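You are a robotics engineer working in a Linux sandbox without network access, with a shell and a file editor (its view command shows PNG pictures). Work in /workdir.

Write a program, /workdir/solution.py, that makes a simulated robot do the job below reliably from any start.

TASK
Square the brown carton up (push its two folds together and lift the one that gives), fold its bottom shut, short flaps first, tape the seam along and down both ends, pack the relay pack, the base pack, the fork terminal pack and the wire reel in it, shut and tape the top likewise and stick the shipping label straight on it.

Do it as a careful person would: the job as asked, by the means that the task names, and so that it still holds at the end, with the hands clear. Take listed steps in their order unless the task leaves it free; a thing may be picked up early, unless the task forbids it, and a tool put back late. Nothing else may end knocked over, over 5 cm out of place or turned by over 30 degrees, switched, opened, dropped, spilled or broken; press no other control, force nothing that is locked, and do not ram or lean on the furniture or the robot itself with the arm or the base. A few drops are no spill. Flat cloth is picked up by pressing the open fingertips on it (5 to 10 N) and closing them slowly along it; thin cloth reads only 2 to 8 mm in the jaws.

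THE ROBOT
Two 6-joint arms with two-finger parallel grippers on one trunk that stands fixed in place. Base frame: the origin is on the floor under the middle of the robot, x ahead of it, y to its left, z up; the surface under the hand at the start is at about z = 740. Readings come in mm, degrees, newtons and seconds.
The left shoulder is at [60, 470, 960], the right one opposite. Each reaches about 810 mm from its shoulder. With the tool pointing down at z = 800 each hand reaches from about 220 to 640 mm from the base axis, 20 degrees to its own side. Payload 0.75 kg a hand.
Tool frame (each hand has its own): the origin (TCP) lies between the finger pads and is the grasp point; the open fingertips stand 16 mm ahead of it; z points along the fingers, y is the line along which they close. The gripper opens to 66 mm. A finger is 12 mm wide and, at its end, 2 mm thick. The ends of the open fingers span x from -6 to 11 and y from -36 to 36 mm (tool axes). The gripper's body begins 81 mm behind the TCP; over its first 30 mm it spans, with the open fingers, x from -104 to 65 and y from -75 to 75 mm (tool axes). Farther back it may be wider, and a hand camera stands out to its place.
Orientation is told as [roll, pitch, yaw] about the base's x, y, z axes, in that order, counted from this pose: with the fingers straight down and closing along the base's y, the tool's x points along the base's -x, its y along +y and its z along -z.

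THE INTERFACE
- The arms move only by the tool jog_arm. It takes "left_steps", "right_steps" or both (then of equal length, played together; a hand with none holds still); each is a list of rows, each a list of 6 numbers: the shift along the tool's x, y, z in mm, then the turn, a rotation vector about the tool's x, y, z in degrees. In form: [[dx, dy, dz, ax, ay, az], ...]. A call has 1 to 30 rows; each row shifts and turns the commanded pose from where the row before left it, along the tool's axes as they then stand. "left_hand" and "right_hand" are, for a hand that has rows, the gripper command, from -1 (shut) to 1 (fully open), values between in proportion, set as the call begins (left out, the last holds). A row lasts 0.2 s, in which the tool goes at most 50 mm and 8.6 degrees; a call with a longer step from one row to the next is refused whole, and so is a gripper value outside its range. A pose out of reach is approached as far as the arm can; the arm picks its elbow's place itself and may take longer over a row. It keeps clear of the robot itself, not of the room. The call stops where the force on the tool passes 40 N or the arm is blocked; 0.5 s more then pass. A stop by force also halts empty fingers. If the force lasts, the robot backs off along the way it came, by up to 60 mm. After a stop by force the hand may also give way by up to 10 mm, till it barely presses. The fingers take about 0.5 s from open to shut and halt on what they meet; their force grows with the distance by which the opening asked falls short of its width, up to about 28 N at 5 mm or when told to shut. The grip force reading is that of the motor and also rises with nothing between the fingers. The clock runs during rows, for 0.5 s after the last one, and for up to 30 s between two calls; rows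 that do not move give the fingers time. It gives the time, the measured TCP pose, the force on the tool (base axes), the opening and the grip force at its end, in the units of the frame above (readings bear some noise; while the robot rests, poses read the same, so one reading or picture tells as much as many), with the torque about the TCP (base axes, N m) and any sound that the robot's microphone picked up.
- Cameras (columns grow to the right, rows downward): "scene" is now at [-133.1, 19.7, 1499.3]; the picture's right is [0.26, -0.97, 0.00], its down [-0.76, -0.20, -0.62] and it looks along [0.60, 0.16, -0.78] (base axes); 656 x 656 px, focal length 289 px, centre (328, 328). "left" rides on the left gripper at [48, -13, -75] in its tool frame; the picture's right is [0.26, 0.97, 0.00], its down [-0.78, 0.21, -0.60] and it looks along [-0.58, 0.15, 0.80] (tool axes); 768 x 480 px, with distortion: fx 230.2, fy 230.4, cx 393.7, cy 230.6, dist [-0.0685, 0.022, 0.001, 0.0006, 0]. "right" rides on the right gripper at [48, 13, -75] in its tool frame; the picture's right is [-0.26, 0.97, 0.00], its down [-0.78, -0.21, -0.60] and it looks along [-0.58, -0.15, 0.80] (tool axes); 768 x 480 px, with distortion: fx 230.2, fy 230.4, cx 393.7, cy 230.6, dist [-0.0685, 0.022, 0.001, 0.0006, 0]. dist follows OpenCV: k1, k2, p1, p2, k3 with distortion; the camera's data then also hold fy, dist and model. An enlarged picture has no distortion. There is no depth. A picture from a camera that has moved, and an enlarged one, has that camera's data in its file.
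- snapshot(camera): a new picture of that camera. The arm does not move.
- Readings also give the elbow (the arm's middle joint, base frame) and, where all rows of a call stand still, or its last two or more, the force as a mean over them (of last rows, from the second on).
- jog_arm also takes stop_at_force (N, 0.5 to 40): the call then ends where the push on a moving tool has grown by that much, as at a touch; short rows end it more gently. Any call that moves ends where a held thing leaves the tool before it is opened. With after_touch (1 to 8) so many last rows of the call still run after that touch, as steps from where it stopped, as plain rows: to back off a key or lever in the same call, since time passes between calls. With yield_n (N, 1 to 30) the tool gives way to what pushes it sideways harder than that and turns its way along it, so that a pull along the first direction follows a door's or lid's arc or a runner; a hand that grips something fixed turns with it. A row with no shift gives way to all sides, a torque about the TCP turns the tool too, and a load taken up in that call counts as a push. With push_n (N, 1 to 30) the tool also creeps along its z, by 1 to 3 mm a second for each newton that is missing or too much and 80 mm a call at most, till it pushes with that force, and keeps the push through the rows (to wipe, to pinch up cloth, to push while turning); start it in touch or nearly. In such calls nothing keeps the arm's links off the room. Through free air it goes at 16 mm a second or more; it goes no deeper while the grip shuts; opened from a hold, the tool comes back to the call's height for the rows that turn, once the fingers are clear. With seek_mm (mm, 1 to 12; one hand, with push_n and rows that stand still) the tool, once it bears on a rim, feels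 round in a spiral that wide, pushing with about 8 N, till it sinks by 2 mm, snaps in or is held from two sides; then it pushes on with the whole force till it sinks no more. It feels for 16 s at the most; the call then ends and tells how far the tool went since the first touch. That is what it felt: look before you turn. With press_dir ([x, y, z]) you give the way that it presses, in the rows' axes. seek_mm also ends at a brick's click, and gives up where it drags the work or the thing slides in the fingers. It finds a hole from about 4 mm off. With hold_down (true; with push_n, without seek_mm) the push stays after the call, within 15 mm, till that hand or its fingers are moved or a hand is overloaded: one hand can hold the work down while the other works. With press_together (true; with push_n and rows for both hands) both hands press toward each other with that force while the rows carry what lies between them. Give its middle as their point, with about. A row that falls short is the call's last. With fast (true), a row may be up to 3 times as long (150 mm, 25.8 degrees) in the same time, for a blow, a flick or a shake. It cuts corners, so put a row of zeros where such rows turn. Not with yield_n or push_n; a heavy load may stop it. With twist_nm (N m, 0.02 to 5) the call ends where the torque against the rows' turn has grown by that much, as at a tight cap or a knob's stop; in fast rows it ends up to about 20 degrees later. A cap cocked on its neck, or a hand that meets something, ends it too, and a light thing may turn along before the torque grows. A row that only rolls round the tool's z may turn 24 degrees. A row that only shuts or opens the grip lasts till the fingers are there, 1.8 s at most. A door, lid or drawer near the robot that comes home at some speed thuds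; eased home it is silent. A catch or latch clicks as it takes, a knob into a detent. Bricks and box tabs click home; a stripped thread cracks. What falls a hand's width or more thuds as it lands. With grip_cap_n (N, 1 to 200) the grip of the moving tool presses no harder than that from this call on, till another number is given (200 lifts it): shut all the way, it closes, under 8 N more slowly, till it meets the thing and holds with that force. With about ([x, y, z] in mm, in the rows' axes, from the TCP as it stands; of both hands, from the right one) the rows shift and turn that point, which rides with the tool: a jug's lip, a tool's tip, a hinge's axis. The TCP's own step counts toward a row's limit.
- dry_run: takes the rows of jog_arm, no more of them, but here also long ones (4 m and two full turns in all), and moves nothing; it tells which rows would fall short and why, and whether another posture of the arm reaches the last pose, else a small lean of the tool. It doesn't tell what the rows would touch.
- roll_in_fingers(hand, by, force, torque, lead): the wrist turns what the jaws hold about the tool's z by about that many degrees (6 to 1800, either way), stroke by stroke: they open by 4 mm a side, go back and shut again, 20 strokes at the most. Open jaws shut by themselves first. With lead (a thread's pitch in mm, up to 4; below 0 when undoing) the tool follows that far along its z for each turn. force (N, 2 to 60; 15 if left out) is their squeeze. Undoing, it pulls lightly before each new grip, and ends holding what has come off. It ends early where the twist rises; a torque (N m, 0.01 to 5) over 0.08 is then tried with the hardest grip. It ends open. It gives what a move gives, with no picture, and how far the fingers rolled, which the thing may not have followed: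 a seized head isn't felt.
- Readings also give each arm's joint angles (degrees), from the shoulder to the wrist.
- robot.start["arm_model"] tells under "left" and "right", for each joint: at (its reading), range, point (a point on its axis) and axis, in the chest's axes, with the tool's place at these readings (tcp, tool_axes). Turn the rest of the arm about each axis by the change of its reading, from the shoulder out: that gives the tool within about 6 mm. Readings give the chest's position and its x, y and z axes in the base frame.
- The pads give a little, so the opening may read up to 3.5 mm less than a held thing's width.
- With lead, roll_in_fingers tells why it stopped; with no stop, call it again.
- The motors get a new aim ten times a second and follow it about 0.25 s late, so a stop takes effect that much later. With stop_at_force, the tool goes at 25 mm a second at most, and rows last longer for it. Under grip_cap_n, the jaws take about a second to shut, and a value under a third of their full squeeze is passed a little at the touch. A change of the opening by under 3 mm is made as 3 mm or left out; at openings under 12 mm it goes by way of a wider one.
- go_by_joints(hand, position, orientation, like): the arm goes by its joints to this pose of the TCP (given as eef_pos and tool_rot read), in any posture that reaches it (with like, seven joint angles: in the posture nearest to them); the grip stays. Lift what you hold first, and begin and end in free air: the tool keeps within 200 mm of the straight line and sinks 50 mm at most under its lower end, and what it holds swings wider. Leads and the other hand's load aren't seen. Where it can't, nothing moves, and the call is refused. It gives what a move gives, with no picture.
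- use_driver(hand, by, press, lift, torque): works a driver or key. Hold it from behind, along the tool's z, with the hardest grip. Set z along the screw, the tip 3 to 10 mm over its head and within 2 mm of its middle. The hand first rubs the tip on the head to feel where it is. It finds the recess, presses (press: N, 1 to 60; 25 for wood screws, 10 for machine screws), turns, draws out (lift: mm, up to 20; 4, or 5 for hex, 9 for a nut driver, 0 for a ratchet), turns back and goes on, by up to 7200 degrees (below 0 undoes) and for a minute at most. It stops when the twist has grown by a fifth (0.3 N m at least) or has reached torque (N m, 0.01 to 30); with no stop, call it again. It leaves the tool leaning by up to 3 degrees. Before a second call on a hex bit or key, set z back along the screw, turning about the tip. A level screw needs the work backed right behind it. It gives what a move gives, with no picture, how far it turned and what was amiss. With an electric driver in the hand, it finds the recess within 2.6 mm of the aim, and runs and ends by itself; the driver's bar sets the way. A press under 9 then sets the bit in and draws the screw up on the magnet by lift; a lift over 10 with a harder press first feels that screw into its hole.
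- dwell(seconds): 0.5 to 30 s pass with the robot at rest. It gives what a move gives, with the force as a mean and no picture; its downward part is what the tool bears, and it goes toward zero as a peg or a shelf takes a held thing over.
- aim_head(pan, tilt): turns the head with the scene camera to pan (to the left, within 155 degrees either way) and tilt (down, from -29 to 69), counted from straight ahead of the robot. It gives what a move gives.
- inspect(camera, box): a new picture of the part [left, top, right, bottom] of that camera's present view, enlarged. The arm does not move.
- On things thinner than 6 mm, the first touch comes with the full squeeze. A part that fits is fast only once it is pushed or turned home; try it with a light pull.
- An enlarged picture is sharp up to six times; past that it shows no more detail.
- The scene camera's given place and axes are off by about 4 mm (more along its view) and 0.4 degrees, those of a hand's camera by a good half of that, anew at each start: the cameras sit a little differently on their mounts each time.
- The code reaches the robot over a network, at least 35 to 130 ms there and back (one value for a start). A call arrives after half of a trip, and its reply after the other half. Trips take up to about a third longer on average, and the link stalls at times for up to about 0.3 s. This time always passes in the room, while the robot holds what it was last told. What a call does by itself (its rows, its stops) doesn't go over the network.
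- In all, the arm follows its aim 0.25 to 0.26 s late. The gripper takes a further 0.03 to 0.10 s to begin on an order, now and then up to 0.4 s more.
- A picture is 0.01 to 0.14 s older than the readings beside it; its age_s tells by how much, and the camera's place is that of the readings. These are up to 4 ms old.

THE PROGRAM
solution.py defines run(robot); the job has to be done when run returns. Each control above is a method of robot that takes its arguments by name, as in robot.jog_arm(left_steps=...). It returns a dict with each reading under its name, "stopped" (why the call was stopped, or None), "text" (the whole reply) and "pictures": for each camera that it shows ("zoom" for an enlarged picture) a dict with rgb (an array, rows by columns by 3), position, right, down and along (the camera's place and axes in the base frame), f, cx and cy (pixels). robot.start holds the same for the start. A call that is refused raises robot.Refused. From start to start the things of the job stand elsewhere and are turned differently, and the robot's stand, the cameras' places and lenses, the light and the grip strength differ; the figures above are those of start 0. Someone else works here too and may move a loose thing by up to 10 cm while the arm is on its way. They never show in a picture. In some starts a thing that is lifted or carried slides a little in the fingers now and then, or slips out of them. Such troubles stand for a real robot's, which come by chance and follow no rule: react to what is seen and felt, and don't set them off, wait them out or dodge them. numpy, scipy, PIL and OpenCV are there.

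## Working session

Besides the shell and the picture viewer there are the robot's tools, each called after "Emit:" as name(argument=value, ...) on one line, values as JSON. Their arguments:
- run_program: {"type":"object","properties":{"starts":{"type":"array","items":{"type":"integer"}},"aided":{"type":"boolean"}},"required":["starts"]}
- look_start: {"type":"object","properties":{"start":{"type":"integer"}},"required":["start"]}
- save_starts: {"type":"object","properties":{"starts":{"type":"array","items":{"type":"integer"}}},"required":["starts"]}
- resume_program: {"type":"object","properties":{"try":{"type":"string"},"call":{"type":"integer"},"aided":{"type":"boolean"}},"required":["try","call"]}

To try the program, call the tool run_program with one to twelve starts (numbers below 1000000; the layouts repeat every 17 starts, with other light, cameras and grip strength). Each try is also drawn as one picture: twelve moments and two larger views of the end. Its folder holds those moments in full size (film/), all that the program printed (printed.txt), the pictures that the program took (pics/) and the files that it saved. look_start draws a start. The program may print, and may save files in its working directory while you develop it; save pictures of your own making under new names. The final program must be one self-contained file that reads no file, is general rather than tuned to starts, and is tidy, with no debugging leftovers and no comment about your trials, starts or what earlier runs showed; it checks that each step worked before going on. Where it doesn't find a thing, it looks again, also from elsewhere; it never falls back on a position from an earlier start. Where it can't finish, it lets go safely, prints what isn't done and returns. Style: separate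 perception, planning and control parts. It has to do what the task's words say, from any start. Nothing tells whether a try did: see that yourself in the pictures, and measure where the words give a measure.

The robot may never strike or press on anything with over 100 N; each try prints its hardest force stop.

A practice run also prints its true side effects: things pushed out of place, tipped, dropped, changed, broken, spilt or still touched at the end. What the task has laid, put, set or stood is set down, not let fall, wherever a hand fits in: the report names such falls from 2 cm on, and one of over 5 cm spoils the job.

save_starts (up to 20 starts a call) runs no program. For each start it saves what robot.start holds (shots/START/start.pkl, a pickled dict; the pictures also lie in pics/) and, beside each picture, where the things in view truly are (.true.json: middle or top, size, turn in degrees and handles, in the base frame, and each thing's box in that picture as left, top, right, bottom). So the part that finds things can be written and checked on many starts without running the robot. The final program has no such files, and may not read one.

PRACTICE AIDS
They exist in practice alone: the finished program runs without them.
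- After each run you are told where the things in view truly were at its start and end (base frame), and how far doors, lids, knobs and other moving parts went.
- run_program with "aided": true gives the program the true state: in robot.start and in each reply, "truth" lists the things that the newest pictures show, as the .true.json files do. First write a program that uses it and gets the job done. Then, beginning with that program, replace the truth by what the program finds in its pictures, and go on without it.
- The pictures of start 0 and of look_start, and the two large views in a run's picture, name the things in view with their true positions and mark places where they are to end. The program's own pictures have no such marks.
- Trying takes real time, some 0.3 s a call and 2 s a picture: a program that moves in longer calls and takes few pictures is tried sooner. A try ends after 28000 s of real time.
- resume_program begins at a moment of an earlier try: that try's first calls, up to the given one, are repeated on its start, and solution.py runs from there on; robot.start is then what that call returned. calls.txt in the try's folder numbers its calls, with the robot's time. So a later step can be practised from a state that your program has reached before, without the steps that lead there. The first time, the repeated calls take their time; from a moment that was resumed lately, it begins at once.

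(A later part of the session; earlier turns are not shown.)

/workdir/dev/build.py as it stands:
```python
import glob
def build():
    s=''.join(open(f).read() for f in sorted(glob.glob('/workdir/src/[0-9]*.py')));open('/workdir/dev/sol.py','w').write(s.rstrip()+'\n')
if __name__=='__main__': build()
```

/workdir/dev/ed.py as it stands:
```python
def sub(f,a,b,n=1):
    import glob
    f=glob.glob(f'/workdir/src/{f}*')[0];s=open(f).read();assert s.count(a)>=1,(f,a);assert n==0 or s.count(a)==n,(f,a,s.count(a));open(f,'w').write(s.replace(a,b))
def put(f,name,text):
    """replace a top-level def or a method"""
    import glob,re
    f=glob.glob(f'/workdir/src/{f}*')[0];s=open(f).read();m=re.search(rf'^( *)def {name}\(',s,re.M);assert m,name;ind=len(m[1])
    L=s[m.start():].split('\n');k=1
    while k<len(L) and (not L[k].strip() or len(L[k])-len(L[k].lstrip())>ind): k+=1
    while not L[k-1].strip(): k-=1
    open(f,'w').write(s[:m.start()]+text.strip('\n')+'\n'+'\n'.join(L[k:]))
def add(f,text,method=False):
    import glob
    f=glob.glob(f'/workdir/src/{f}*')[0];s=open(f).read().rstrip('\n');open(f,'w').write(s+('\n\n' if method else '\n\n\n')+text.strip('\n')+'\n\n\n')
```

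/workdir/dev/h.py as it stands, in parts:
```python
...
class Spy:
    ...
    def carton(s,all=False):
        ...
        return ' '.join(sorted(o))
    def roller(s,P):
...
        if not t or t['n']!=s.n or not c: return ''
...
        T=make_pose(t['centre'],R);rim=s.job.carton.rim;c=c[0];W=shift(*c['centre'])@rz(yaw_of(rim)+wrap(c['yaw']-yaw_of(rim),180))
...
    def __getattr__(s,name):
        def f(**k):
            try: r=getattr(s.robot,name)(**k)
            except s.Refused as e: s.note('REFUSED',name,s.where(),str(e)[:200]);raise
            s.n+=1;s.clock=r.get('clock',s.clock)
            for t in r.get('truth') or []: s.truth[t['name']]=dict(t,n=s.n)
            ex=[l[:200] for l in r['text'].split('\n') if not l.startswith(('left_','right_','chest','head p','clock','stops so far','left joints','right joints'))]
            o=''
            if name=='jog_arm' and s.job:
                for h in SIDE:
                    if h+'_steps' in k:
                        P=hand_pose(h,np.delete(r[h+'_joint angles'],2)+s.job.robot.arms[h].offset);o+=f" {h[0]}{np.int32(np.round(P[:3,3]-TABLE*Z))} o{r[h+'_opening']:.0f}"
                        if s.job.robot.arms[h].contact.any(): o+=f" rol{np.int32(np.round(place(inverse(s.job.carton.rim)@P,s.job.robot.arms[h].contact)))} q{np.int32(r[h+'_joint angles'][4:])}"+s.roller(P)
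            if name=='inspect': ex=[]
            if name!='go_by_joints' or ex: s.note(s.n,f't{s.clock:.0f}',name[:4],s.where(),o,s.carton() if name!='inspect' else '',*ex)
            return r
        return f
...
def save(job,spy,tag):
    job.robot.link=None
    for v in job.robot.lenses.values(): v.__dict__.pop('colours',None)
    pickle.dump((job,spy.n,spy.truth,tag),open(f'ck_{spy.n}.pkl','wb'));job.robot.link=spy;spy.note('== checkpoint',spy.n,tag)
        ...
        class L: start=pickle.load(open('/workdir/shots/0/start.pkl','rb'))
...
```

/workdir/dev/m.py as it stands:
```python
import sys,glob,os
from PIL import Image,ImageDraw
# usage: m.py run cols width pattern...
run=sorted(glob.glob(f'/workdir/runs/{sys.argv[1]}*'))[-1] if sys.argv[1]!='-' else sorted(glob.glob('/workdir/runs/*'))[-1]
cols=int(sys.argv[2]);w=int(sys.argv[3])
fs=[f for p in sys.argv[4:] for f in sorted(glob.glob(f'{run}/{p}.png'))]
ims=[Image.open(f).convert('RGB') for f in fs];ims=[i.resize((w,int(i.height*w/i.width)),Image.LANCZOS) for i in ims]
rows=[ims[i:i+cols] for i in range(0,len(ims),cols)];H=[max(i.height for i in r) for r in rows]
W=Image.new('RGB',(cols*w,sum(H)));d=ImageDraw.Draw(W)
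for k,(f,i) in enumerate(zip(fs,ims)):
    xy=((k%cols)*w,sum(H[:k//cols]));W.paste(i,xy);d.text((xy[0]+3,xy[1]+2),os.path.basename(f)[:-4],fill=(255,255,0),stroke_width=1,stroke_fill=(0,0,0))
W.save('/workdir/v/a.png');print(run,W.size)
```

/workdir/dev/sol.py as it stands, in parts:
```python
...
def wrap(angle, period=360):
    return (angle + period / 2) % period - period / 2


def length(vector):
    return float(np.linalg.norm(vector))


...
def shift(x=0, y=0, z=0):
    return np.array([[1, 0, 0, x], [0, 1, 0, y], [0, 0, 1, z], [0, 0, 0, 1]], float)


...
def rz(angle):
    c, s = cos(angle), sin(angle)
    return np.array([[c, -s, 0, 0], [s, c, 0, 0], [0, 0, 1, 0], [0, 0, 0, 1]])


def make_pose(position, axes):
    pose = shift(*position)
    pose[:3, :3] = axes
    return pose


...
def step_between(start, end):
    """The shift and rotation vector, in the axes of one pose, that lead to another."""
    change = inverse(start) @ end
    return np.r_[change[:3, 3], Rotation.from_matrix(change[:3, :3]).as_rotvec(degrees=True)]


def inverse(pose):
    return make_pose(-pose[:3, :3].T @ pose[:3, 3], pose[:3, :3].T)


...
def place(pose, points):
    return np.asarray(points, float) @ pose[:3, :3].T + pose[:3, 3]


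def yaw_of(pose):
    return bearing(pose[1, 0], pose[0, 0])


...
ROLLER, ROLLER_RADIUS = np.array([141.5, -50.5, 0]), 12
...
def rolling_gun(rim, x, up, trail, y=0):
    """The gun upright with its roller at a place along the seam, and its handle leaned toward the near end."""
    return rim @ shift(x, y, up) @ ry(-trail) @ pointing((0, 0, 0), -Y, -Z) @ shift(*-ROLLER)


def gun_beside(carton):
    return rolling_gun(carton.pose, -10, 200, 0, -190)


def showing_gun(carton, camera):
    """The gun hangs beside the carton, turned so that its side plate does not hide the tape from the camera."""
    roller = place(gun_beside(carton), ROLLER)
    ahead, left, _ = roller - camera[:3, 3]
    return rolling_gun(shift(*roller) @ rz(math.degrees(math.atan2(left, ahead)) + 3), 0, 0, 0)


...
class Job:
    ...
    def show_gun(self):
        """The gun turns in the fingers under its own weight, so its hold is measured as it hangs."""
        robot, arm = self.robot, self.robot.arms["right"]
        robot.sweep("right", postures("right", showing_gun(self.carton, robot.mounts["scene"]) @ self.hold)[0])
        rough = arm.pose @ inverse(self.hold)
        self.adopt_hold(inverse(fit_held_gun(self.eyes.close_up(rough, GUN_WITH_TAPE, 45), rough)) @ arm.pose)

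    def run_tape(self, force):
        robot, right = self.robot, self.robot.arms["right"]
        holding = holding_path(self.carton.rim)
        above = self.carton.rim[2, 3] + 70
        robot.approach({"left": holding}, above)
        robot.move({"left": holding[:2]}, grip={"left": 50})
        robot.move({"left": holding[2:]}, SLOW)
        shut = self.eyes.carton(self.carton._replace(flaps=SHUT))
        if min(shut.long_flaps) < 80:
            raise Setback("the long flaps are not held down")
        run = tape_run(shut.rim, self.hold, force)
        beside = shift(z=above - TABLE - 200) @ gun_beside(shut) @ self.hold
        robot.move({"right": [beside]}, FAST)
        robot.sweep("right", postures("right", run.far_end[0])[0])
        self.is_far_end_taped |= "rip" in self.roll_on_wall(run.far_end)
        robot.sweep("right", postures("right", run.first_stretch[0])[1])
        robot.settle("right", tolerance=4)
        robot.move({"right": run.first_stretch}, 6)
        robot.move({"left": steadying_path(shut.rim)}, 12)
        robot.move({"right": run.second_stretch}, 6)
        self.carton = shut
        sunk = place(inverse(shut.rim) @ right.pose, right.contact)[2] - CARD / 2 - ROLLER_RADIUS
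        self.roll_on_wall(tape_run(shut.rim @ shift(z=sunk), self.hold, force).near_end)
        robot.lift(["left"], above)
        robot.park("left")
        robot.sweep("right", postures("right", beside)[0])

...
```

```bash
cd /workdir; cat > dev/t.sh <<'E'
#!/bin/bash
d=$(ls -d /workdir/runs/${1#-}* | tail -1); grep -E "run_tape|roll_on|roll_|SETBACK|in the hand|note" $d/log.txt | grep -v ' insp \| go_b ' | sed -E 's/ t[0-9]+ jog_ [a-z_]+:/ /; s/ [lr]\[[^]]*\]//g; s/ q\[[^]]*\]//; s/ [a-z]{2}=-?[0-9]+//g; s/ t90//; s/  +/ /g; s/\[ /[/g'
E
chmod +x dev/t.sh; dev/t.sh -
```

```text
 fit tape gun in the hand [2.7 0.8 0.3 4. 1.2 0.6] 0.55 0.86
305 2069 o50 C[332 -125 866] y-21
306 2069 o50 C[332 -125 866] y-21
307 2070 o50 C[332 -124 866] y-21
308 2070 o50 C[332 -122 866] y-21
309 2070 o50 C[332 -122 866] y-21
311 2076 o22 rol[-11 -184 71] C[332 -122 866] y-21
312 2076 o22 rol[-10 -185 71] C[332 -122 866] y-21
313 2077 o22 rol[39 -123 64] C[332 -122 866] y-21
314 2077 o22 rol[90 -61 55] C[332 -122 866] y-21
315 2077 o22 rol[138 -1 48] C[332 -122 866] y-21
316 2077 o22 rol[141 4 48] C[332 -122 866] y-21
317 2094 o22 rol[141 4 11] C[332 -122 866] y-21
318 2094 o22 rol[144 5 -37] C[332 -122 866] y-21
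319 2094 o22 rol[141 4 -48] C[332 -122 866] y-21
320 2097 o50 o22 rol[129 4 -46] C[330 -122 868] y-21
321 2097 o50 o23 rol[112 4 -29] C[330 -122 868] y-21 heard: rip
322 2097 o50 o23 rol[110 5 -3] C[330 -122 868] y-21 heard: rip
323 2097 o50 o22 rol[135 4 13] C[332 -122 866] y-21
324 2097 o50 o22 rol[134 4 32] C[332 -122 866] y-21
325 2097 o50 o22 rol[133 4 43] C[332 -122 866] y-21
326 2097 o50 o22 rol[133 4 43] C[332 -122 866] y-21
327 2079 o22 rol[130 5 40] C[332 -122 866] y-21
328 2079 o22 rol[127 4 41] C[332 -122 866] y-21
329 2079 o22 rol[122 3 40] C[332 -122 866] y-21
330 2079 o22 rol[117 1 43] C[332 -122 866] y-21
331 2079 o22 rol[116 0 43] C[332 -122 866] y-21
332 2079 o22 rol[114 -1 45] C[332 -122 866] y-21
333 2079 o22 rol[114 -1 44] C[332 -122 866] y-21
334 2080 o22 rol[110 1 40] C[332 -122 866] y-21
335 2081 o22 rol[110 3 26] C[332 -122 866] y-21
336 2081 o22 rol[105 4 11] C[332 -122 866] y-21 heard: rip
337 2081 o23 rol[83 0 5] C[332 -122 866] y-21 heard: rip
338 2081 o23 rol[61 0 4] C[332 -122 866] y-21 heard: rip
339 2081 o23 rol[46 -5 4] C[332 -122 866] y-21 heard: rip
340 2081 o23 rol[39 -4 3] C[332 -122 866] y-21
341 2082 o50 C[332 -122 866] y-21
342 2082 o50 C[332 -122 866] y-21
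343 2082 o50 C[332 -122 866] y-21
344 2082 o50 C[332 -122 866] y-21
345 2082 o50 C[332 -122 866] y-21
346 2083 o23 rol[8 0 2] C[332 -122 866] y-21
347 2083 o23 rol[-17 0 2] C[332 -122 866] y-21
348 2083 o23 rol[-41 -1 1] C[332 -122 866] y-21
349 2083 o23 rol[-63 -1 1] C[332 -122 866] y-21 heard: snap
350 2083 o23 rol[-87 -1 1] C[332 -122 866] y-21
351 2083 o23 rol[-110 0 1] C[332 -122 866] y-21
352 2083 o23 rol[-112 -1 1] C[332 -122 866] y-21
353 2094 o22 rol[-131 -2 5] C[332 -122 866] y-21
354 2094 o22 rol[-132 0 -9] C[332 -122 866] y-21
355 2094 o22 rol[-133 1 -11] C[332 -122 866] y-21
356 2095 o22 rol[-134 1 -17] C[332 -122 866] y-21
357 2097 o50 o22 rol[-117 -1 -18] C[333 -123 866] y-21
358 2097 o50 o22 rol[-117 1 -32] C[333 -123 866] y-21
359 2097 o50 o22 rol[-125 -2 -42] C[333 -123 866] y-21
360 2097 o50 o22 rol[-137 0 -26] C[333 -123 866] y-21
361 2097 o50 o22 rol[-138 1 -7] C[333 -123 866] y-21
362 2097 o50 o22 rol[-136 2 15] C[333 -123 866] y-21
363 2097 o50 o22 rol[-136 1 34] C[333 -123 866] y-21
364 2097 o50 o22 rol[-136 2 36] C[333 -123 866] y-21
365 2097 o50 o22 rol[-136 1 36] C[333 -123 866] y-21
366 2087 o50 C[333 -123 866] y-21
367 2087 o50 C[333 -123 866] y-21
370 2089 o22 rol[-118 -26 39] C[333 -123 866] y-21
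371 2089 o22 rol[-100 -54 43] C[333 -123 866] y-21
372 2089 o22 rol[-83 -82 48] C[333 -123 866] y-21
373 2089 o22 rol[-67 -108 52] C[333 -123 866] y-21
374 2089 o22 rol[-51 -135 57] C[333 -123 866] y-21
375 2089 o22 rol[-35 -159 62] C[333 -123 866] y-21
376 2089 o22 rol[-20 -182 68] C[333 -123 866] y-21
377 2089 o22 rol[-17 -186 70] C[333 -123 866] y-21
378 2089 o22 rol[-18 -186 70] C[333 -123 866] y-21
```

```bash
cd /workdir; python3 - <<'E'
import sys;sys.path.insert(0,'dev')
from ed import *
s=open('dev/h.py').read()
assert 'def roller' not in s
s=s.replace('''    def __getattr__(s,name):
        def f(**k):''','''    def roller(s,P):
        t=s.truth.get('red tape gun');c=[v for k,v in s.truth.items() if k=='brown carton']
        if not t or t['n']!=s.n or not c: return ''
        G=P@inverse(s.job.hold);d=np.array(t['handles'][0])-t['centre'];R=Rotation.align_vectors([d/length(d),G[:3,2]],[np.array([-93.5,-16.2,0])/94.9,Z],weights=[100,1])[0].as_matrix()
        T=make_pose(t['centre'],R);rim=s.job.carton.rim;c=c[0];W=shift(*c['centre'])@rz(yaw_of(rim)+wrap(c['yaw']-yaw_of(rim),180))
        rim=min((W@shift(0,k*76.5,50.7) for k in (1,-1)),key=lambda r:length(r[:3,3]-rim[:3,3]));L=inverse(rim)@T
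        return f" TRUE{np.int32(np.round(place(L,ROLLER)))} d{step_between(G,T)[5]:.0f} lean{math.degrees(math.asin(L[2,2])):.0f}/{math.degrees(math.asin(L[0,2])):.0f}"
    def __getattr__(s,name):
        def f(**k):''').replace('''q{np.int32(r[h+'_joint angles'][4:])}"''','''q{np.int32(r[h+'_joint angles'][4:])}"+s.roller(P)''')
open('dev/h.py','w').write(s)
sub('46','''def showing_gun(carton):
    return rolling_gun(carton.pose, -10, 200, 0, -190)
''','''def gun_beside(carton):
    return rolling_gun(carton.pose, -10, 200, 0, -190)


def showing_gun(carton, camera):
    """The gun hangs beside the carton, turned so that its side plate does not hide the tape from the camera."""
    roller = place(gun_beside(carton), ROLLER)
    ahead, left, _ = roller - camera[:3, 3]
    return rolling_gun(shift(*roller) @ rz(math.degrees(math.atan2(left, ahead)) + 3), 0, 0, 0)
''')
sub('60','showing_gun(self.carton) @','showing_gun(self.carton, robot.mounts["scene"]) @')
sub('60','showing_gun(shut)','gun_beside(shut)')
E
python3 dev/build.py
```

```text
(no output)
```

Emit:
resume_program(try="095_start104", call=269, aided=true)

```text
start 104: the program ran to its end; ended at 738 s after 132 calls; force stops 0; side effects: none; picture: runs/097_start104/film.png
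truly, at the start (base frame, mm): brown carton middle [450.0, -225.0, 742.0], turned -90.0 degrees; relay pack middle [348.0, -65.0, 759.0], turned -176.0 degrees; brown carton inside top [405.0, -225.0, 818.0], turned -90.0 degrees; base pack middle [324.0, 39.0, 757.0], turned 8.0 degrees; fork terminal pack middle [480.0, 166.0, 755.0], turned 121.0 degrees; wire reel middle [430.0, 78.0, 758.0], turned 77.0 degrees; shipping label middle [580.0, 10.0, 815.0], turned -90.0 degrees; brown carton left bottom flap middle [365.0, -190.0, 748.0], turned to 0.0 degrees (shut 90.0, open 0.0); brown carton front bottom flap middle [361.0, -225.0, 742.0], turned to 0.0 degrees (shut 90.0, open 0.0); brown carton left wall middle [450.0, -190.0, 748.0], turned to 2.0 degrees (shut 90.0, open 0.0); brown carton back bottom flap middle [361.0, -375.0, 751.0], turned to 0.0 degrees (shut 90.0, open 0.0); brown carton back wall middle [450.0, -375.0, 751.0], turned to 178.0 degrees (shut 90.0, open 0.0); label feeder middle [606.0, 10.0, 777.0], turned -90.0 degrees; brown carton left top flap middle [535.0, -190.0, 748.0], turned to 0.0 degrees (shut 90.0, open 0.0); brown carton front top flap middle [539.0, -225.0, 742.0], turned to 0.0 degrees (shut 90.0, open 0.0); brown carton back top flap middle [539.0, -375.0, 751.0], turned to 0.0 degrees (shut 90.0, open 0.0)
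truly, at the end (base frame, mm): brown carton middle [333.0, -123.0, 866.0], turned -21.0 degrees; relay pack middle [551.0, 284.0, 759.0], turned -89.0 degrees; brown carton inside top [360.0, -52.0, 911.0], turned -21.0 degrees; base pack middle [463.0, 278.0, 757.0], turned 91.0 degrees; fork terminal pack middle [312.0, 282.0, 755.0], turned 91.0 degrees; wire reel middle [386.0, 276.0, 758.0], turned 77.0 degrees; shipping label middle [580.0, 10.0, 815.0], turned -90.0 degrees; red tape gun middle [486.0, -620.0, 769.0], turned 9.0 degrees
truly, parts that move: brown carton left bottom flap turns from 90 (shut) to 0 (open) degrees: 0 at the start, 0 to 92 on the way, 92 at the end; brown carton front bottom flap turns from 90 (shut) to 0 (open) degrees: 0 at the start, 0 to 90.4 on the way, 90.3 at the end; brown carton left wall turns from 90 (shut) to 0 (open) degrees: 2 at the start, 2 to 88.2 on the way, 88.1 at the end; brown carton back bottom flap turns from 90 (shut) to 0 (open) degrees: 0 at the start, 0 to 90.3 on the way, 90.3 at the end; brown carton back wall turns from 90 (shut) to 0 (open) degrees: 178 at the start, 91.8 to 178 on the way, 91.9 at the end; brown carton left top flap turns from 90 (shut) to 0 (open) degrees: 0 at the start, 0 to 1.3 on the way, 1.3 at the end; brown carton front top flap turns from 90 (shut) to 0 (open) degrees: 0 at the start, 0 to 1.6 on the way, 0.3 at the end; brown carton back top flap turns from 90 (shut) to 0 (open) degrees: 0 at the start, 0 to 1.5 on the way, 1.5 at the end
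GAVE UP taping the bottom it did not come out right
8:269, end 401 171s
```

```bash
cd /workdir; dev/t.sh - | grep -E "rol|fit" | sed -E 's/ C\[[^]]*\] y-?[0-9]+//' | head -50
```

```text
 fit tape gun in the hand [2.9 1.5 0.3 0.3 0.3 0.6] 0.56 0.89
308 2083 o22 rol[-11 -184 70] TRUE[-10 -185 75] d-0 lean-1/-0
309 2083 o22 rol[-11 -185 70] TRUE[-12 -186 75] d-0 lean-1/-0
310 2084 o22 rol[43 -116 60] TRUE[42 -115 66] d-0 lean1/0
311 2084 o22 rol[99 -48 52] TRUE[98 -47 56] d-0 lean1/-0
312 2084 o22 rol[140 3 46] TRUE[139 6 51] d0 lean-1/-1
313 2084 o22 rol[140 4 47] TRUE[139 5 51] d0 lean-1/-1
314 2101 o22 rol[139 3 9] TRUE[138 4 15] d0 lean-0/-0
315 2101 o22 rol[141 6 -33] TRUE[138 7 -28] d-0 lean-1/-0
316 2101 o22 rol[141 5 -45] TRUE[138 6 -40] d-0 lean-1/-0
317 2102 o22 rol[138 0 -48] TRUE[137 2 -43] d0 lean-0/-0
318 2104 o50 o22 rol[126 -1 -50] TRUE[131 0 -46] d1 lean-0/-2
319 2104 o50 o23 rol[108 4 -31] TRUE[129 5 -33] d7 lean-1/-1 heard: rip
320 2104 o50 o23 rol[106 4 -7] TRUE[128 5 -9] d7 lean-1/-1
321 2104 o50 o22 rol[135 0 11] TRUE[143 7 10] d2 lean-3/-0
322 2104 o50 o22 rol[132 1 32] TRUE[141 7 30] d2 lean-3/-0
323 2104 o50 o22 rol[133 1 43] TRUE[140 7 41] d2 lean-3/-0
324 2104 o50 o22 rol[131 0 43] TRUE[139 6 42] d2 lean-3/-0
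325 2086 o22 rol[128 2 38] TRUE[136 10 39] d2 lean-11/1
326 2086 o22 rol[124 2 38] TRUE[130 8 41] d2 lean-15/2
327 2086 o22 rol[118 4 39] TRUE[125 9 43] d2 lean-15/4
328 2086 o22 rol[115 6 46] TRUE[120 11 50] d2 lean-11/5
329 2086 o22 rol[111 7 45] TRUE[114 10 47] d2 lean-2/3
330 2086 o22 rol[112 4 45] TRUE[117 7 48] d3 lean-1/3
331 2087 o22 rol[112 2 44] TRUE[116 7 47] d2 lean-1/2
332 2087 o22 rol[107 3 39] TRUE[111 7 42] d2 lean-1/2
333 2088 o22 rol[107 3 24] TRUE[112 7 28] d3 lean-1/2
334 2088 o22 rol[102 2 5] TRUE[106 8 14] d4 lean-2/2 heard: snap, rip
335 2088 o23 rol[80 0 2] TRUE[90 4 16] d6 lean-1/2 heard: rip
336 2088 o23 rol[58 1 1] TRUE[66 7 14] d5 lean-2/2 heard: rip
337 2088 o23 rol[43 -3 0] TRUE[54 -3 16] d6 lean-1/-1
338 2088 o23 rol[35 -4 -2] TRUE[47 -8 15] d7 lean-0/-2 heard: rip
344 2090 o23 rol[2 0 -3] TRUE[14 -11 16] d7 lean0/-3
345 2090 o23 rol[-21 1 -4] TRUE[-9 -11 15] d7 lean0/-3
346 2090 o23 rol[-44 1 -3] TRUE[-33 -9 15] d7 lean0/-2
347 2090 o23 rol[-68 -1 -3] TRUE[-57 -10 15] d7 lean0/-2 heard: snap
348 2090 o23 rol[-92 0 -3] TRUE[-82 -13 15] d7 lean1/-3
349 2090 o23 rol[-112 0 -3] TRUE[-100 -12 16] d7 lean1/-3
350 2090 o23 rol[-115 -1 -3] TRUE[-103 -13 16] d7 lean1/-3
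351 2101 o22 rol[-133 -3 0] TRUE[-140 -13 -6] d-2 lean0/-2
352 2101 o22 rol[-136 0 -18] TRUE[-142 -9 -25] d-2 lean0/-1
353 2101 o22 rol[-136 0 -21] TRUE[-142 -11 -28] d-2 lean0/-2
354 2104 o50 o22 rol[-114 -3 -21] TRUE[-124 -11 -31] d-3 lean0/-3 heard: rip
355 2104 o50 o22 rol[-115 -1 -36] TRUE[-123 -12 -46] d-3 lean0/-3 heard: rip
356 2104 o50 o22 rol[-128 -3 -46] TRUE[-135 -12 -56] d-3 lean0/-2
357 2104 o50 o22 rol[-140 0 -31] TRUE[-148 -10 -41] d-3 lean1/-1
358 2104 o50 o22 rol[-140 -1 -10] TRUE[-149 -11 -20] d-3 lean1/-1
359 2104 o50 o22 rol[-139 0 11] TRUE[-149 -10 2] d-3 lean1/-1
360 2104 o50 o22 rol[-139 1 31] TRUE[-148 -8 22] d-3 lean1/-1
361 2104 o50 o22 rol[-138 1 32] TRUE[-147 -8 24] d-2 lean0/-1
```

```bash
cd /workdir; cat src/44_carton.py; cat > solution.py <<'E'
import sys;sys.path.insert(0,'/workdir/dev')
from PIL import Image
def run(robot):
    for c,b in (('scene',[150,120,450,420]),('left',[0,0,768,480]),('right',[0,0,768,480])):
        Image.fromarray(robot.inspect(camera=c,box=b)['pictures']['zoom']['rgb']).save(f'x_{c}.png')
E
```

```text
# ----------------------------------------------------------------------------------------------
# Planning: handling the carton
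# ----------------------------------------------------------------------------------------------

ROLLING_HEIGHT, SQUEEZE = 250, 8
HANDS_APART = -10
AJAR = 14


def steps(first, last, most):
    return np.linspace(first, last, max(1, math.ceil(abs(last - first) / most)) + 1)


def from_side(hand, position, slope, camera_side=-Z):
    """A hand that points from its own side toward the other, and down by a slope."""
    return pointing(position, (0, -SIDE[hand] * cos(slope), -sin(slope)), camera_side)


def dragging_path(way):
    """The open right fingertips press on the flat carton's middle and pull against the table's friction."""
    touch = from_side("right", (0, -75, 9), 75)
    path = [way[0] @ shift(z=25) @ touch, Press(way[0] @ touch, -7 * Z)]
    for start, end in itertools.pairwise(pose @ touch for pose in way):
        travel = (end - start)[:3, 3]
        path += [Press(pose, 3.5 * travel / (length(travel) + 2) - 7 * Z) for pose in (start, end)]
    return path + [way[-1] @ shift(z=25) @ touch]


def fold_point(rise, radius):
    """A point on the way of the fold that gives, in the lying carton's frame."""
    return np.array([0, -HALF_LENGTH - radius * cos(rise), CARD + radius * sin(rise)])


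def pushing_folds(sleeve, rise, push, out=0, up=0):
    """Both hands with the narrow sides of their fingers against the folds.

    A flat carton only gives where the push passes from its upper layer to its lower one,
    so the left fingers lean back a little from their fold while the right ones overhang theirs.
    """
    across, slope = sleeve[:3, 1], np.interp(rise, (25, 55), (77, 42))
    poses = {"left": from_side("left", (0, HALF_LENGTH + 7 + out, 9 * cos(slope) + up), slope),
             "right": from_side("right", fold_point(rise, 151) + (0, -7 - out, up - 8), 90, -Y)}
    forces = {"left": -0.8 * push * across - 3 * Z * (not up),
              "right": push * (across * cos(rise / 3) - Z * sin(rise / 3)) - 2 * Z * (not up and rise < 5)}
    return {hand: Press(sleeve @ poses[hand], forces[hand]) for hand in SIDE}


def closing_in_paths(sleeve):
    return by_hand([pushing_folds(*sleeve, push, out, up)
                    for push, out, up in ((0, 18, 36), (0, 12, 5), (0, 9, 0), (0, 2, 0), (6, 0, 0))])


def lifting_paths(sleeve, first):
    return by_hand([pushing_folds(sleeve, rise, np.interp(rise, (AJAR, 30, 78), (14, 11, 3)))
                    for rise in steps(first, 78, 10)])


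def astride_fold(sleeve, rise, radius=144):
    """The right hand with its fingers on either side of the lifted fold."""
    return sleeve @ from_side("right", fold_point(rise, radius), max(32, 15 + 0.4 * rise), -X)


def raising_path(sleeve, first, last):
    """Near upright the hand bears down, so that the carton does not slide away."""
    return [Press(astride_fold(sleeve, rise), sleeve[:3, 1] * np.interp(rise, (40, 90), (4, 0))
                  - Z * np.interp(rise, (70, 90, 110, 135), (0, 6, 6, 3))) for rise in steps(first, last, 10)]


def squeezing(frame, half_gap, roll, slope, force=0):
    """Both hands' open fingertips on opposite walls, rolled about the line between them."""
    return {hand: Press(frame @ shift(y=side * half_gap) @ rx(side * slope) @ ry(roll) @ from_side(hand, (0, 0, 0), 0),
                        -side * force * frame[:3, 1]) for hand, side in SIDE.items()}


def by_hand(stages):
    return {hand: [stage[hand] for stage in stages] for hand in stages[0]}


def part_of(paths, first, last=None):
    return {hand: path[first:last] for hand, path in paths.items()}


def rolling_paths(start, goal, half_gap, rolls, slope):
    """The hands come in, squeeze the carton between them, roll it in the air, set it down and go off."""
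    high = shift(z=TABLE + ROLLING_HEIGHT - goal[2, 3]) @ goal

    def stage(frame, up, roll, slope, out=0, force=0):
        return squeezing(frame @ shift(z=up), half_gap + out, roll, slope, force)

    coming = [stage(start, 90, rolls[0], slope, 25), stage(start, 0, rolls[0], slope, 14)]
    carrying = [(start, 0, rolls[0], slope), (start, 85, rolls[0], 0), *((high, 0, roll, 0) for roll in steps(*rolls, 45)),
                (goal, 25, rolls[1], 10), (goal, -3, rolls[1], 12)]
    rolling = [stage(*carrying[0]), *(stage(*place, force=SQUEEZE) for place in carrying)]
    going = [stage(goal, up, rolls[1], 12 + up / 8, out) for out, up in ((0, -3), (16, 3), (35, 90))]
    return by_hand(coming), by_hand(rolling), by_hand(going)


def standing_up_paths(sleeve, goal):
    """The fingertips lie one above the other on the short walls, which keeps the carton from folding up."""
    start = sleeve.pose @ shift(*sleeve_middle(sleeve.rise)[:3, 3]) @ shift(z=22)
    return rolling_paths(start, goal.middle @ rz(90) @ shift(22), HALF_LENGTH + CARD + 1, (-90, 0), 0)


def turning_over_paths(carton, goal):
    return rolling_paths(carton.middle @ shift(z=-24), goal.middle @ shift(z=24), HALF_WIDTH + CARD + 1, (-158, 22), 11)


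def short_flap_paths(rim):
    """Both hands push the short flaps in and sink astride the end walls, which bends the flaps far past level."""
    way = ((-52, 95), (-52, 56), (4, 42), (2, 10), (4, -32))
    return {hand: [rim @ from_side(hand, (side * (inward - HALF_LENGTH - CARD / 2), -side * 16, up - SHORT_HINGE_DROP), 77)
                   for inward, up in way] for hand, side in SIDE.items()}


def short_flap_bend(rim, pose, opening):
    """How far a hand astride an end wall has its flap bent."""
    return 90 + bearing(rim[2, 3] - SHORT_HINGE_DROP + CARD - pose[2, 3], opening - CARD)


def long_flap_pinches(is_crosswise):
    """The hands in the frames of their long flaps. On a crosswise carton they keep to their own ends."""
    if is_crosswise:
        return {"left": pointing((-50, 0, 44), (0.55, 0, -1), -X), "right": pointing((50, 0, 44), (-0.1, 0, -1), X)}
    return dict.fromkeys(SIDE, pointing((0, 0, 44), -Z, -X))


def carrying_paths(carton, goal):
    """Each hand takes a long flap by its edge; they carry the carton to its goal, and bend the flaps as it asks."""
    is_crosswise = abs(yaw_of(carton.pose)) > 45
    pinches = long_flap_pinches(is_crosswise)
    first, last = np.minimum([carton.long_flaps, goal.long_flaps], 0 if is_crosswise else HANDS_APART)

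    def stage(spot, angles, up=0, back=0):
        rim = carton._replace(pose=on_table(*spot)).rim
        return {hand: rim @ shift(0, side * (HALF_WIDTH + CARD / 2), up) @ rx(side * angle) @ shift(z=back) @ pinches[hand]
                for (hand, side), angle in zip(SIDE.items(), angles)}

    start, end = spot_of(carton.pose), spot_of(goal.pose)
    carrying = [stage(spot, first, 16) for spot in np.linspace(start, end, 8) if length(end - start) > 1]
    bending = [stage(end, angles, -2) for angles in np.linspace(first, last, 6)]
    return by_hand([stage(start, first, back=55), stage(start, first), *carrying, *bending, stage(end, last, back=55)])


def on_long_flap(rim, hand, angle, radius, off, slope, camera_side=-Z):
    """A hand that stands off the outer face of its long flap, at a radius from the hinge."""
    inward, up = radius * sin(angle) - off * cos(angle), radius * cos(angle) + off * sin(angle)
    return rim @ from_side(hand, (0, SIDE[hand] * (HALF_WIDTH + CARD / 2 - inward), up), slope, camera_side)


def long_flap_paths(carton):
    """The right hand folds its flap against the left one as a prop, then clamps that edge while the left one folds."""
    rim, across = carton.rim, carton.rim[:3, 1]
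    left_start, right_start = np.minimum(carton.long_flaps, 0)
    left = functools.partial(on_long_flap, rim, "left")

    def right(angle, off=2):
        return on_long_flap(rim, "right", angle, 52 + angle / 15, off, 50 + angle / 5, -X) @ shift(y=-33)

    def push(angle):
        return CREASE_FORCE * cos(angle) * across

    def weight(angle):
        return -CREASE_FORCE * max(0, sin(angle)) * Z

    stages = [(left(left_start / 2, 95, 60 - left_start / 2, 25), right(right_start, 30) @ shift(z=-90)),
              (left(left_start / 2, 30, 30 - left_start / 2, 25), right(right_start, 20)),
              (left(left_start, 20, 5, 25), right(right_start, 4))]
    stages += [(Press(left(np.interp(angle, (right_start, 20), (left_start, 0)), 20, 4, 25), -push(angle)),
                Press(right(angle), push(angle) + weight(angle))) for angle in steps(right_start, 90, 15)]
    stages += [(left(left_start / 2, radius, off, 25), Press(right(90), -8 * Z))
               for radius, off in ((20, 25), (60, 25), (60, 6))]
    stages += [(Press(left(angle, 60 - angle / 15, 4 + angle / 15, 25 + angle / 7), weight(angle) - push(angle)),
                Press(right(90), push(angle) - 8 * Z)) for angle in steps(0, 90, 15)]
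    return dict(zip(SIDE, zip(*stages)))


def holding_path(rim):
    """The left hand reaches across the seam and comes down on both long flaps."""
    over = [on_long_flap(rim @ shift(-45), "left", 90, radius, off, 18)
            for radius, off in ((106, 90), (106, 58), (95, 30), (90, 12))]
    return [*over[:-1], Press(over[-1], -10 * Z)]
```

Emit:
resume_program(try="097_start104", call=338, aided=true)

```text
start 104: the program ran to its end; ended at 656 s after 3 calls; force stops 0; side effects: spares carton front bottom is still touched; spares gun is still touched; picture: runs/098_start104/film.png
truly, at the start (base frame, mm): brown carton middle [450.0, -225.0, 742.0], turned -90.0 degrees; relay pack middle [348.0, -65.0, 759.0], turned -176.0 degrees; brown carton inside top [405.0, -225.0, 818.0], turned -90.0 degrees; base pack middle [324.0, 39.0, 757.0], turned 8.0 degrees; fork terminal pack middle [480.0, 166.0, 755.0], turned 121.0 degrees; wire reel middle [430.0, 78.0, 758.0], turned 77.0 degrees; shipping label middle [580.0, 10.0, 815.0], turned -90.0 degrees; brown carton left bottom flap middle [365.0, -190.0, 748.0], turned to 0.0 degrees (shut 90.0, open 0.0); brown carton front bottom flap middle [361.0, -225.0, 742.0], turned to 0.0 degrees (shut 90.0, open 0.0); brown carton left wall middle [450.0, -190.0, 748.0], turned to 2.0 degrees (shut 90.0, open 0.0); brown carton back bottom flap middle [361.0, -375.0, 751.0], turned to 0.0 degrees (shut 90.0, open 0.0); brown carton back wall middle [450.0, -375.0, 751.0], turned to 178.0 degrees (shut 90.0, open 0.0); label feeder middle [606.0, 10.0, 777.0], turned -90.0 degrees; brown carton left top flap middle [535.0, -190.0, 748.0], turned to 0.0 degrees (shut 90.0, open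 0.0); brown carton front top flap middle [539.0, -225.0, 742.0], turned to 0.0 degrees (shut 90.0, open 0.0); brown carton back top flap middle [539.0, -375.0, 751.0], turned to 0.0 degrees (shut 90.0, open 0.0)
truly, at the end (base frame, mm): brown carton middle [332.0, -123.0, 866.0], turned -21.0 degrees; relay pack middle [551.0, 284.0, 759.0], turned -89.0 degrees; brown carton inside top [360.0, -51.0, 911.0], turned -21.0 degrees; base pack middle [463.0, 278.0, 757.0], turned 91.0 degrees; fork terminal pack middle [312.0, 282.0, 755.0], turned 91.0 degrees; wire reel middle [386.0, 276.0, 758.0], turned 77.0 degrees; shipping label middle [580.0, 10.0, 815.0], turned -90.0 degrees; brown carton left bottom flap middle [293.0, -27.0, 912.0], turned to 92.0 degrees (shut 90.0, open 0.0); brown carton front bottom flap middle [346.0, -87.0, 917.0], turned to 90.4 degrees (shut 90.0, open 0.0); brown carton back bottom flap middle [378.0, -17.0, 917.0], turned to 90.3 degrees (shut 90.0, open 0.0); red tape gun middle [307.0, -37.0, 1043.0], turned -24.0 degrees; brown carton left wall middle [257.0, -12.0, 866.0], turned to 88.1 degrees (shut 90.0, open 0.0); brown carton back wall middle [392.0, 19.0, 866.0], turned to 91.9 degrees (shut 90.0, open 0.0); brown carton left top flap middle [258.0, -12.0, 782.0], turned to 1.3 degrees (shut 90.0, open 0.0); brown carton back top flap middle [391.0, 18.0, 778.0], turned to 1.5 degrees (shut 90.0, open 0.0); brown carton front top flap middle [332.0, -123.0, 778.0], turned to 0.3 degrees (shut 90.0, open 0.0)
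truly, parts that move: brown carton left bottom flap turns from 90 (shut) to 0 (open) degrees: 0 at the start, 0 to 92 on the way, 92 at the end; brown carton front bottom flap turns from 90 (shut) to 0 (open) degrees: 0 at the start, 0 to 90.4 on the way, 90.4 at the end; brown carton left wall turns from 90 (shut) to 0 (open) degrees: 2 at the start, 2 to 88.2 on the way, 88.1 at the end; brown carton back bottom flap turns from 90 (shut) to 0 (open) degrees: 0 at the start, 0 to 90.3 on the way, 90.3 at the end; brown carton back wall turns from 90 (shut) to 0 (open) degrees: 178 at the start, 91.8 to 178 on the way, 91.9 at the end; brown carton left top flap turns from 90 (shut) to 0 (open) degrees: 0 at the start, 0 to 1.3 on the way, 1.3 at the end; brown carton front top flap turns from 90 (shut) to 0 (open) degrees: 0 at the start, 0 to 1.6 on the way, 0.3 at the end; brown carton back top flap turns from 90 (shut) to 0 (open) degrees: 0 at the start, 0 to 1.5 on the way, 1.5 at the end
```

```bash
cd /workdir; python3 dev/m.py - 3 660 x_scene x_left x_right
```

```text
/workdir/runs/098_start104 (1980, 660)
```

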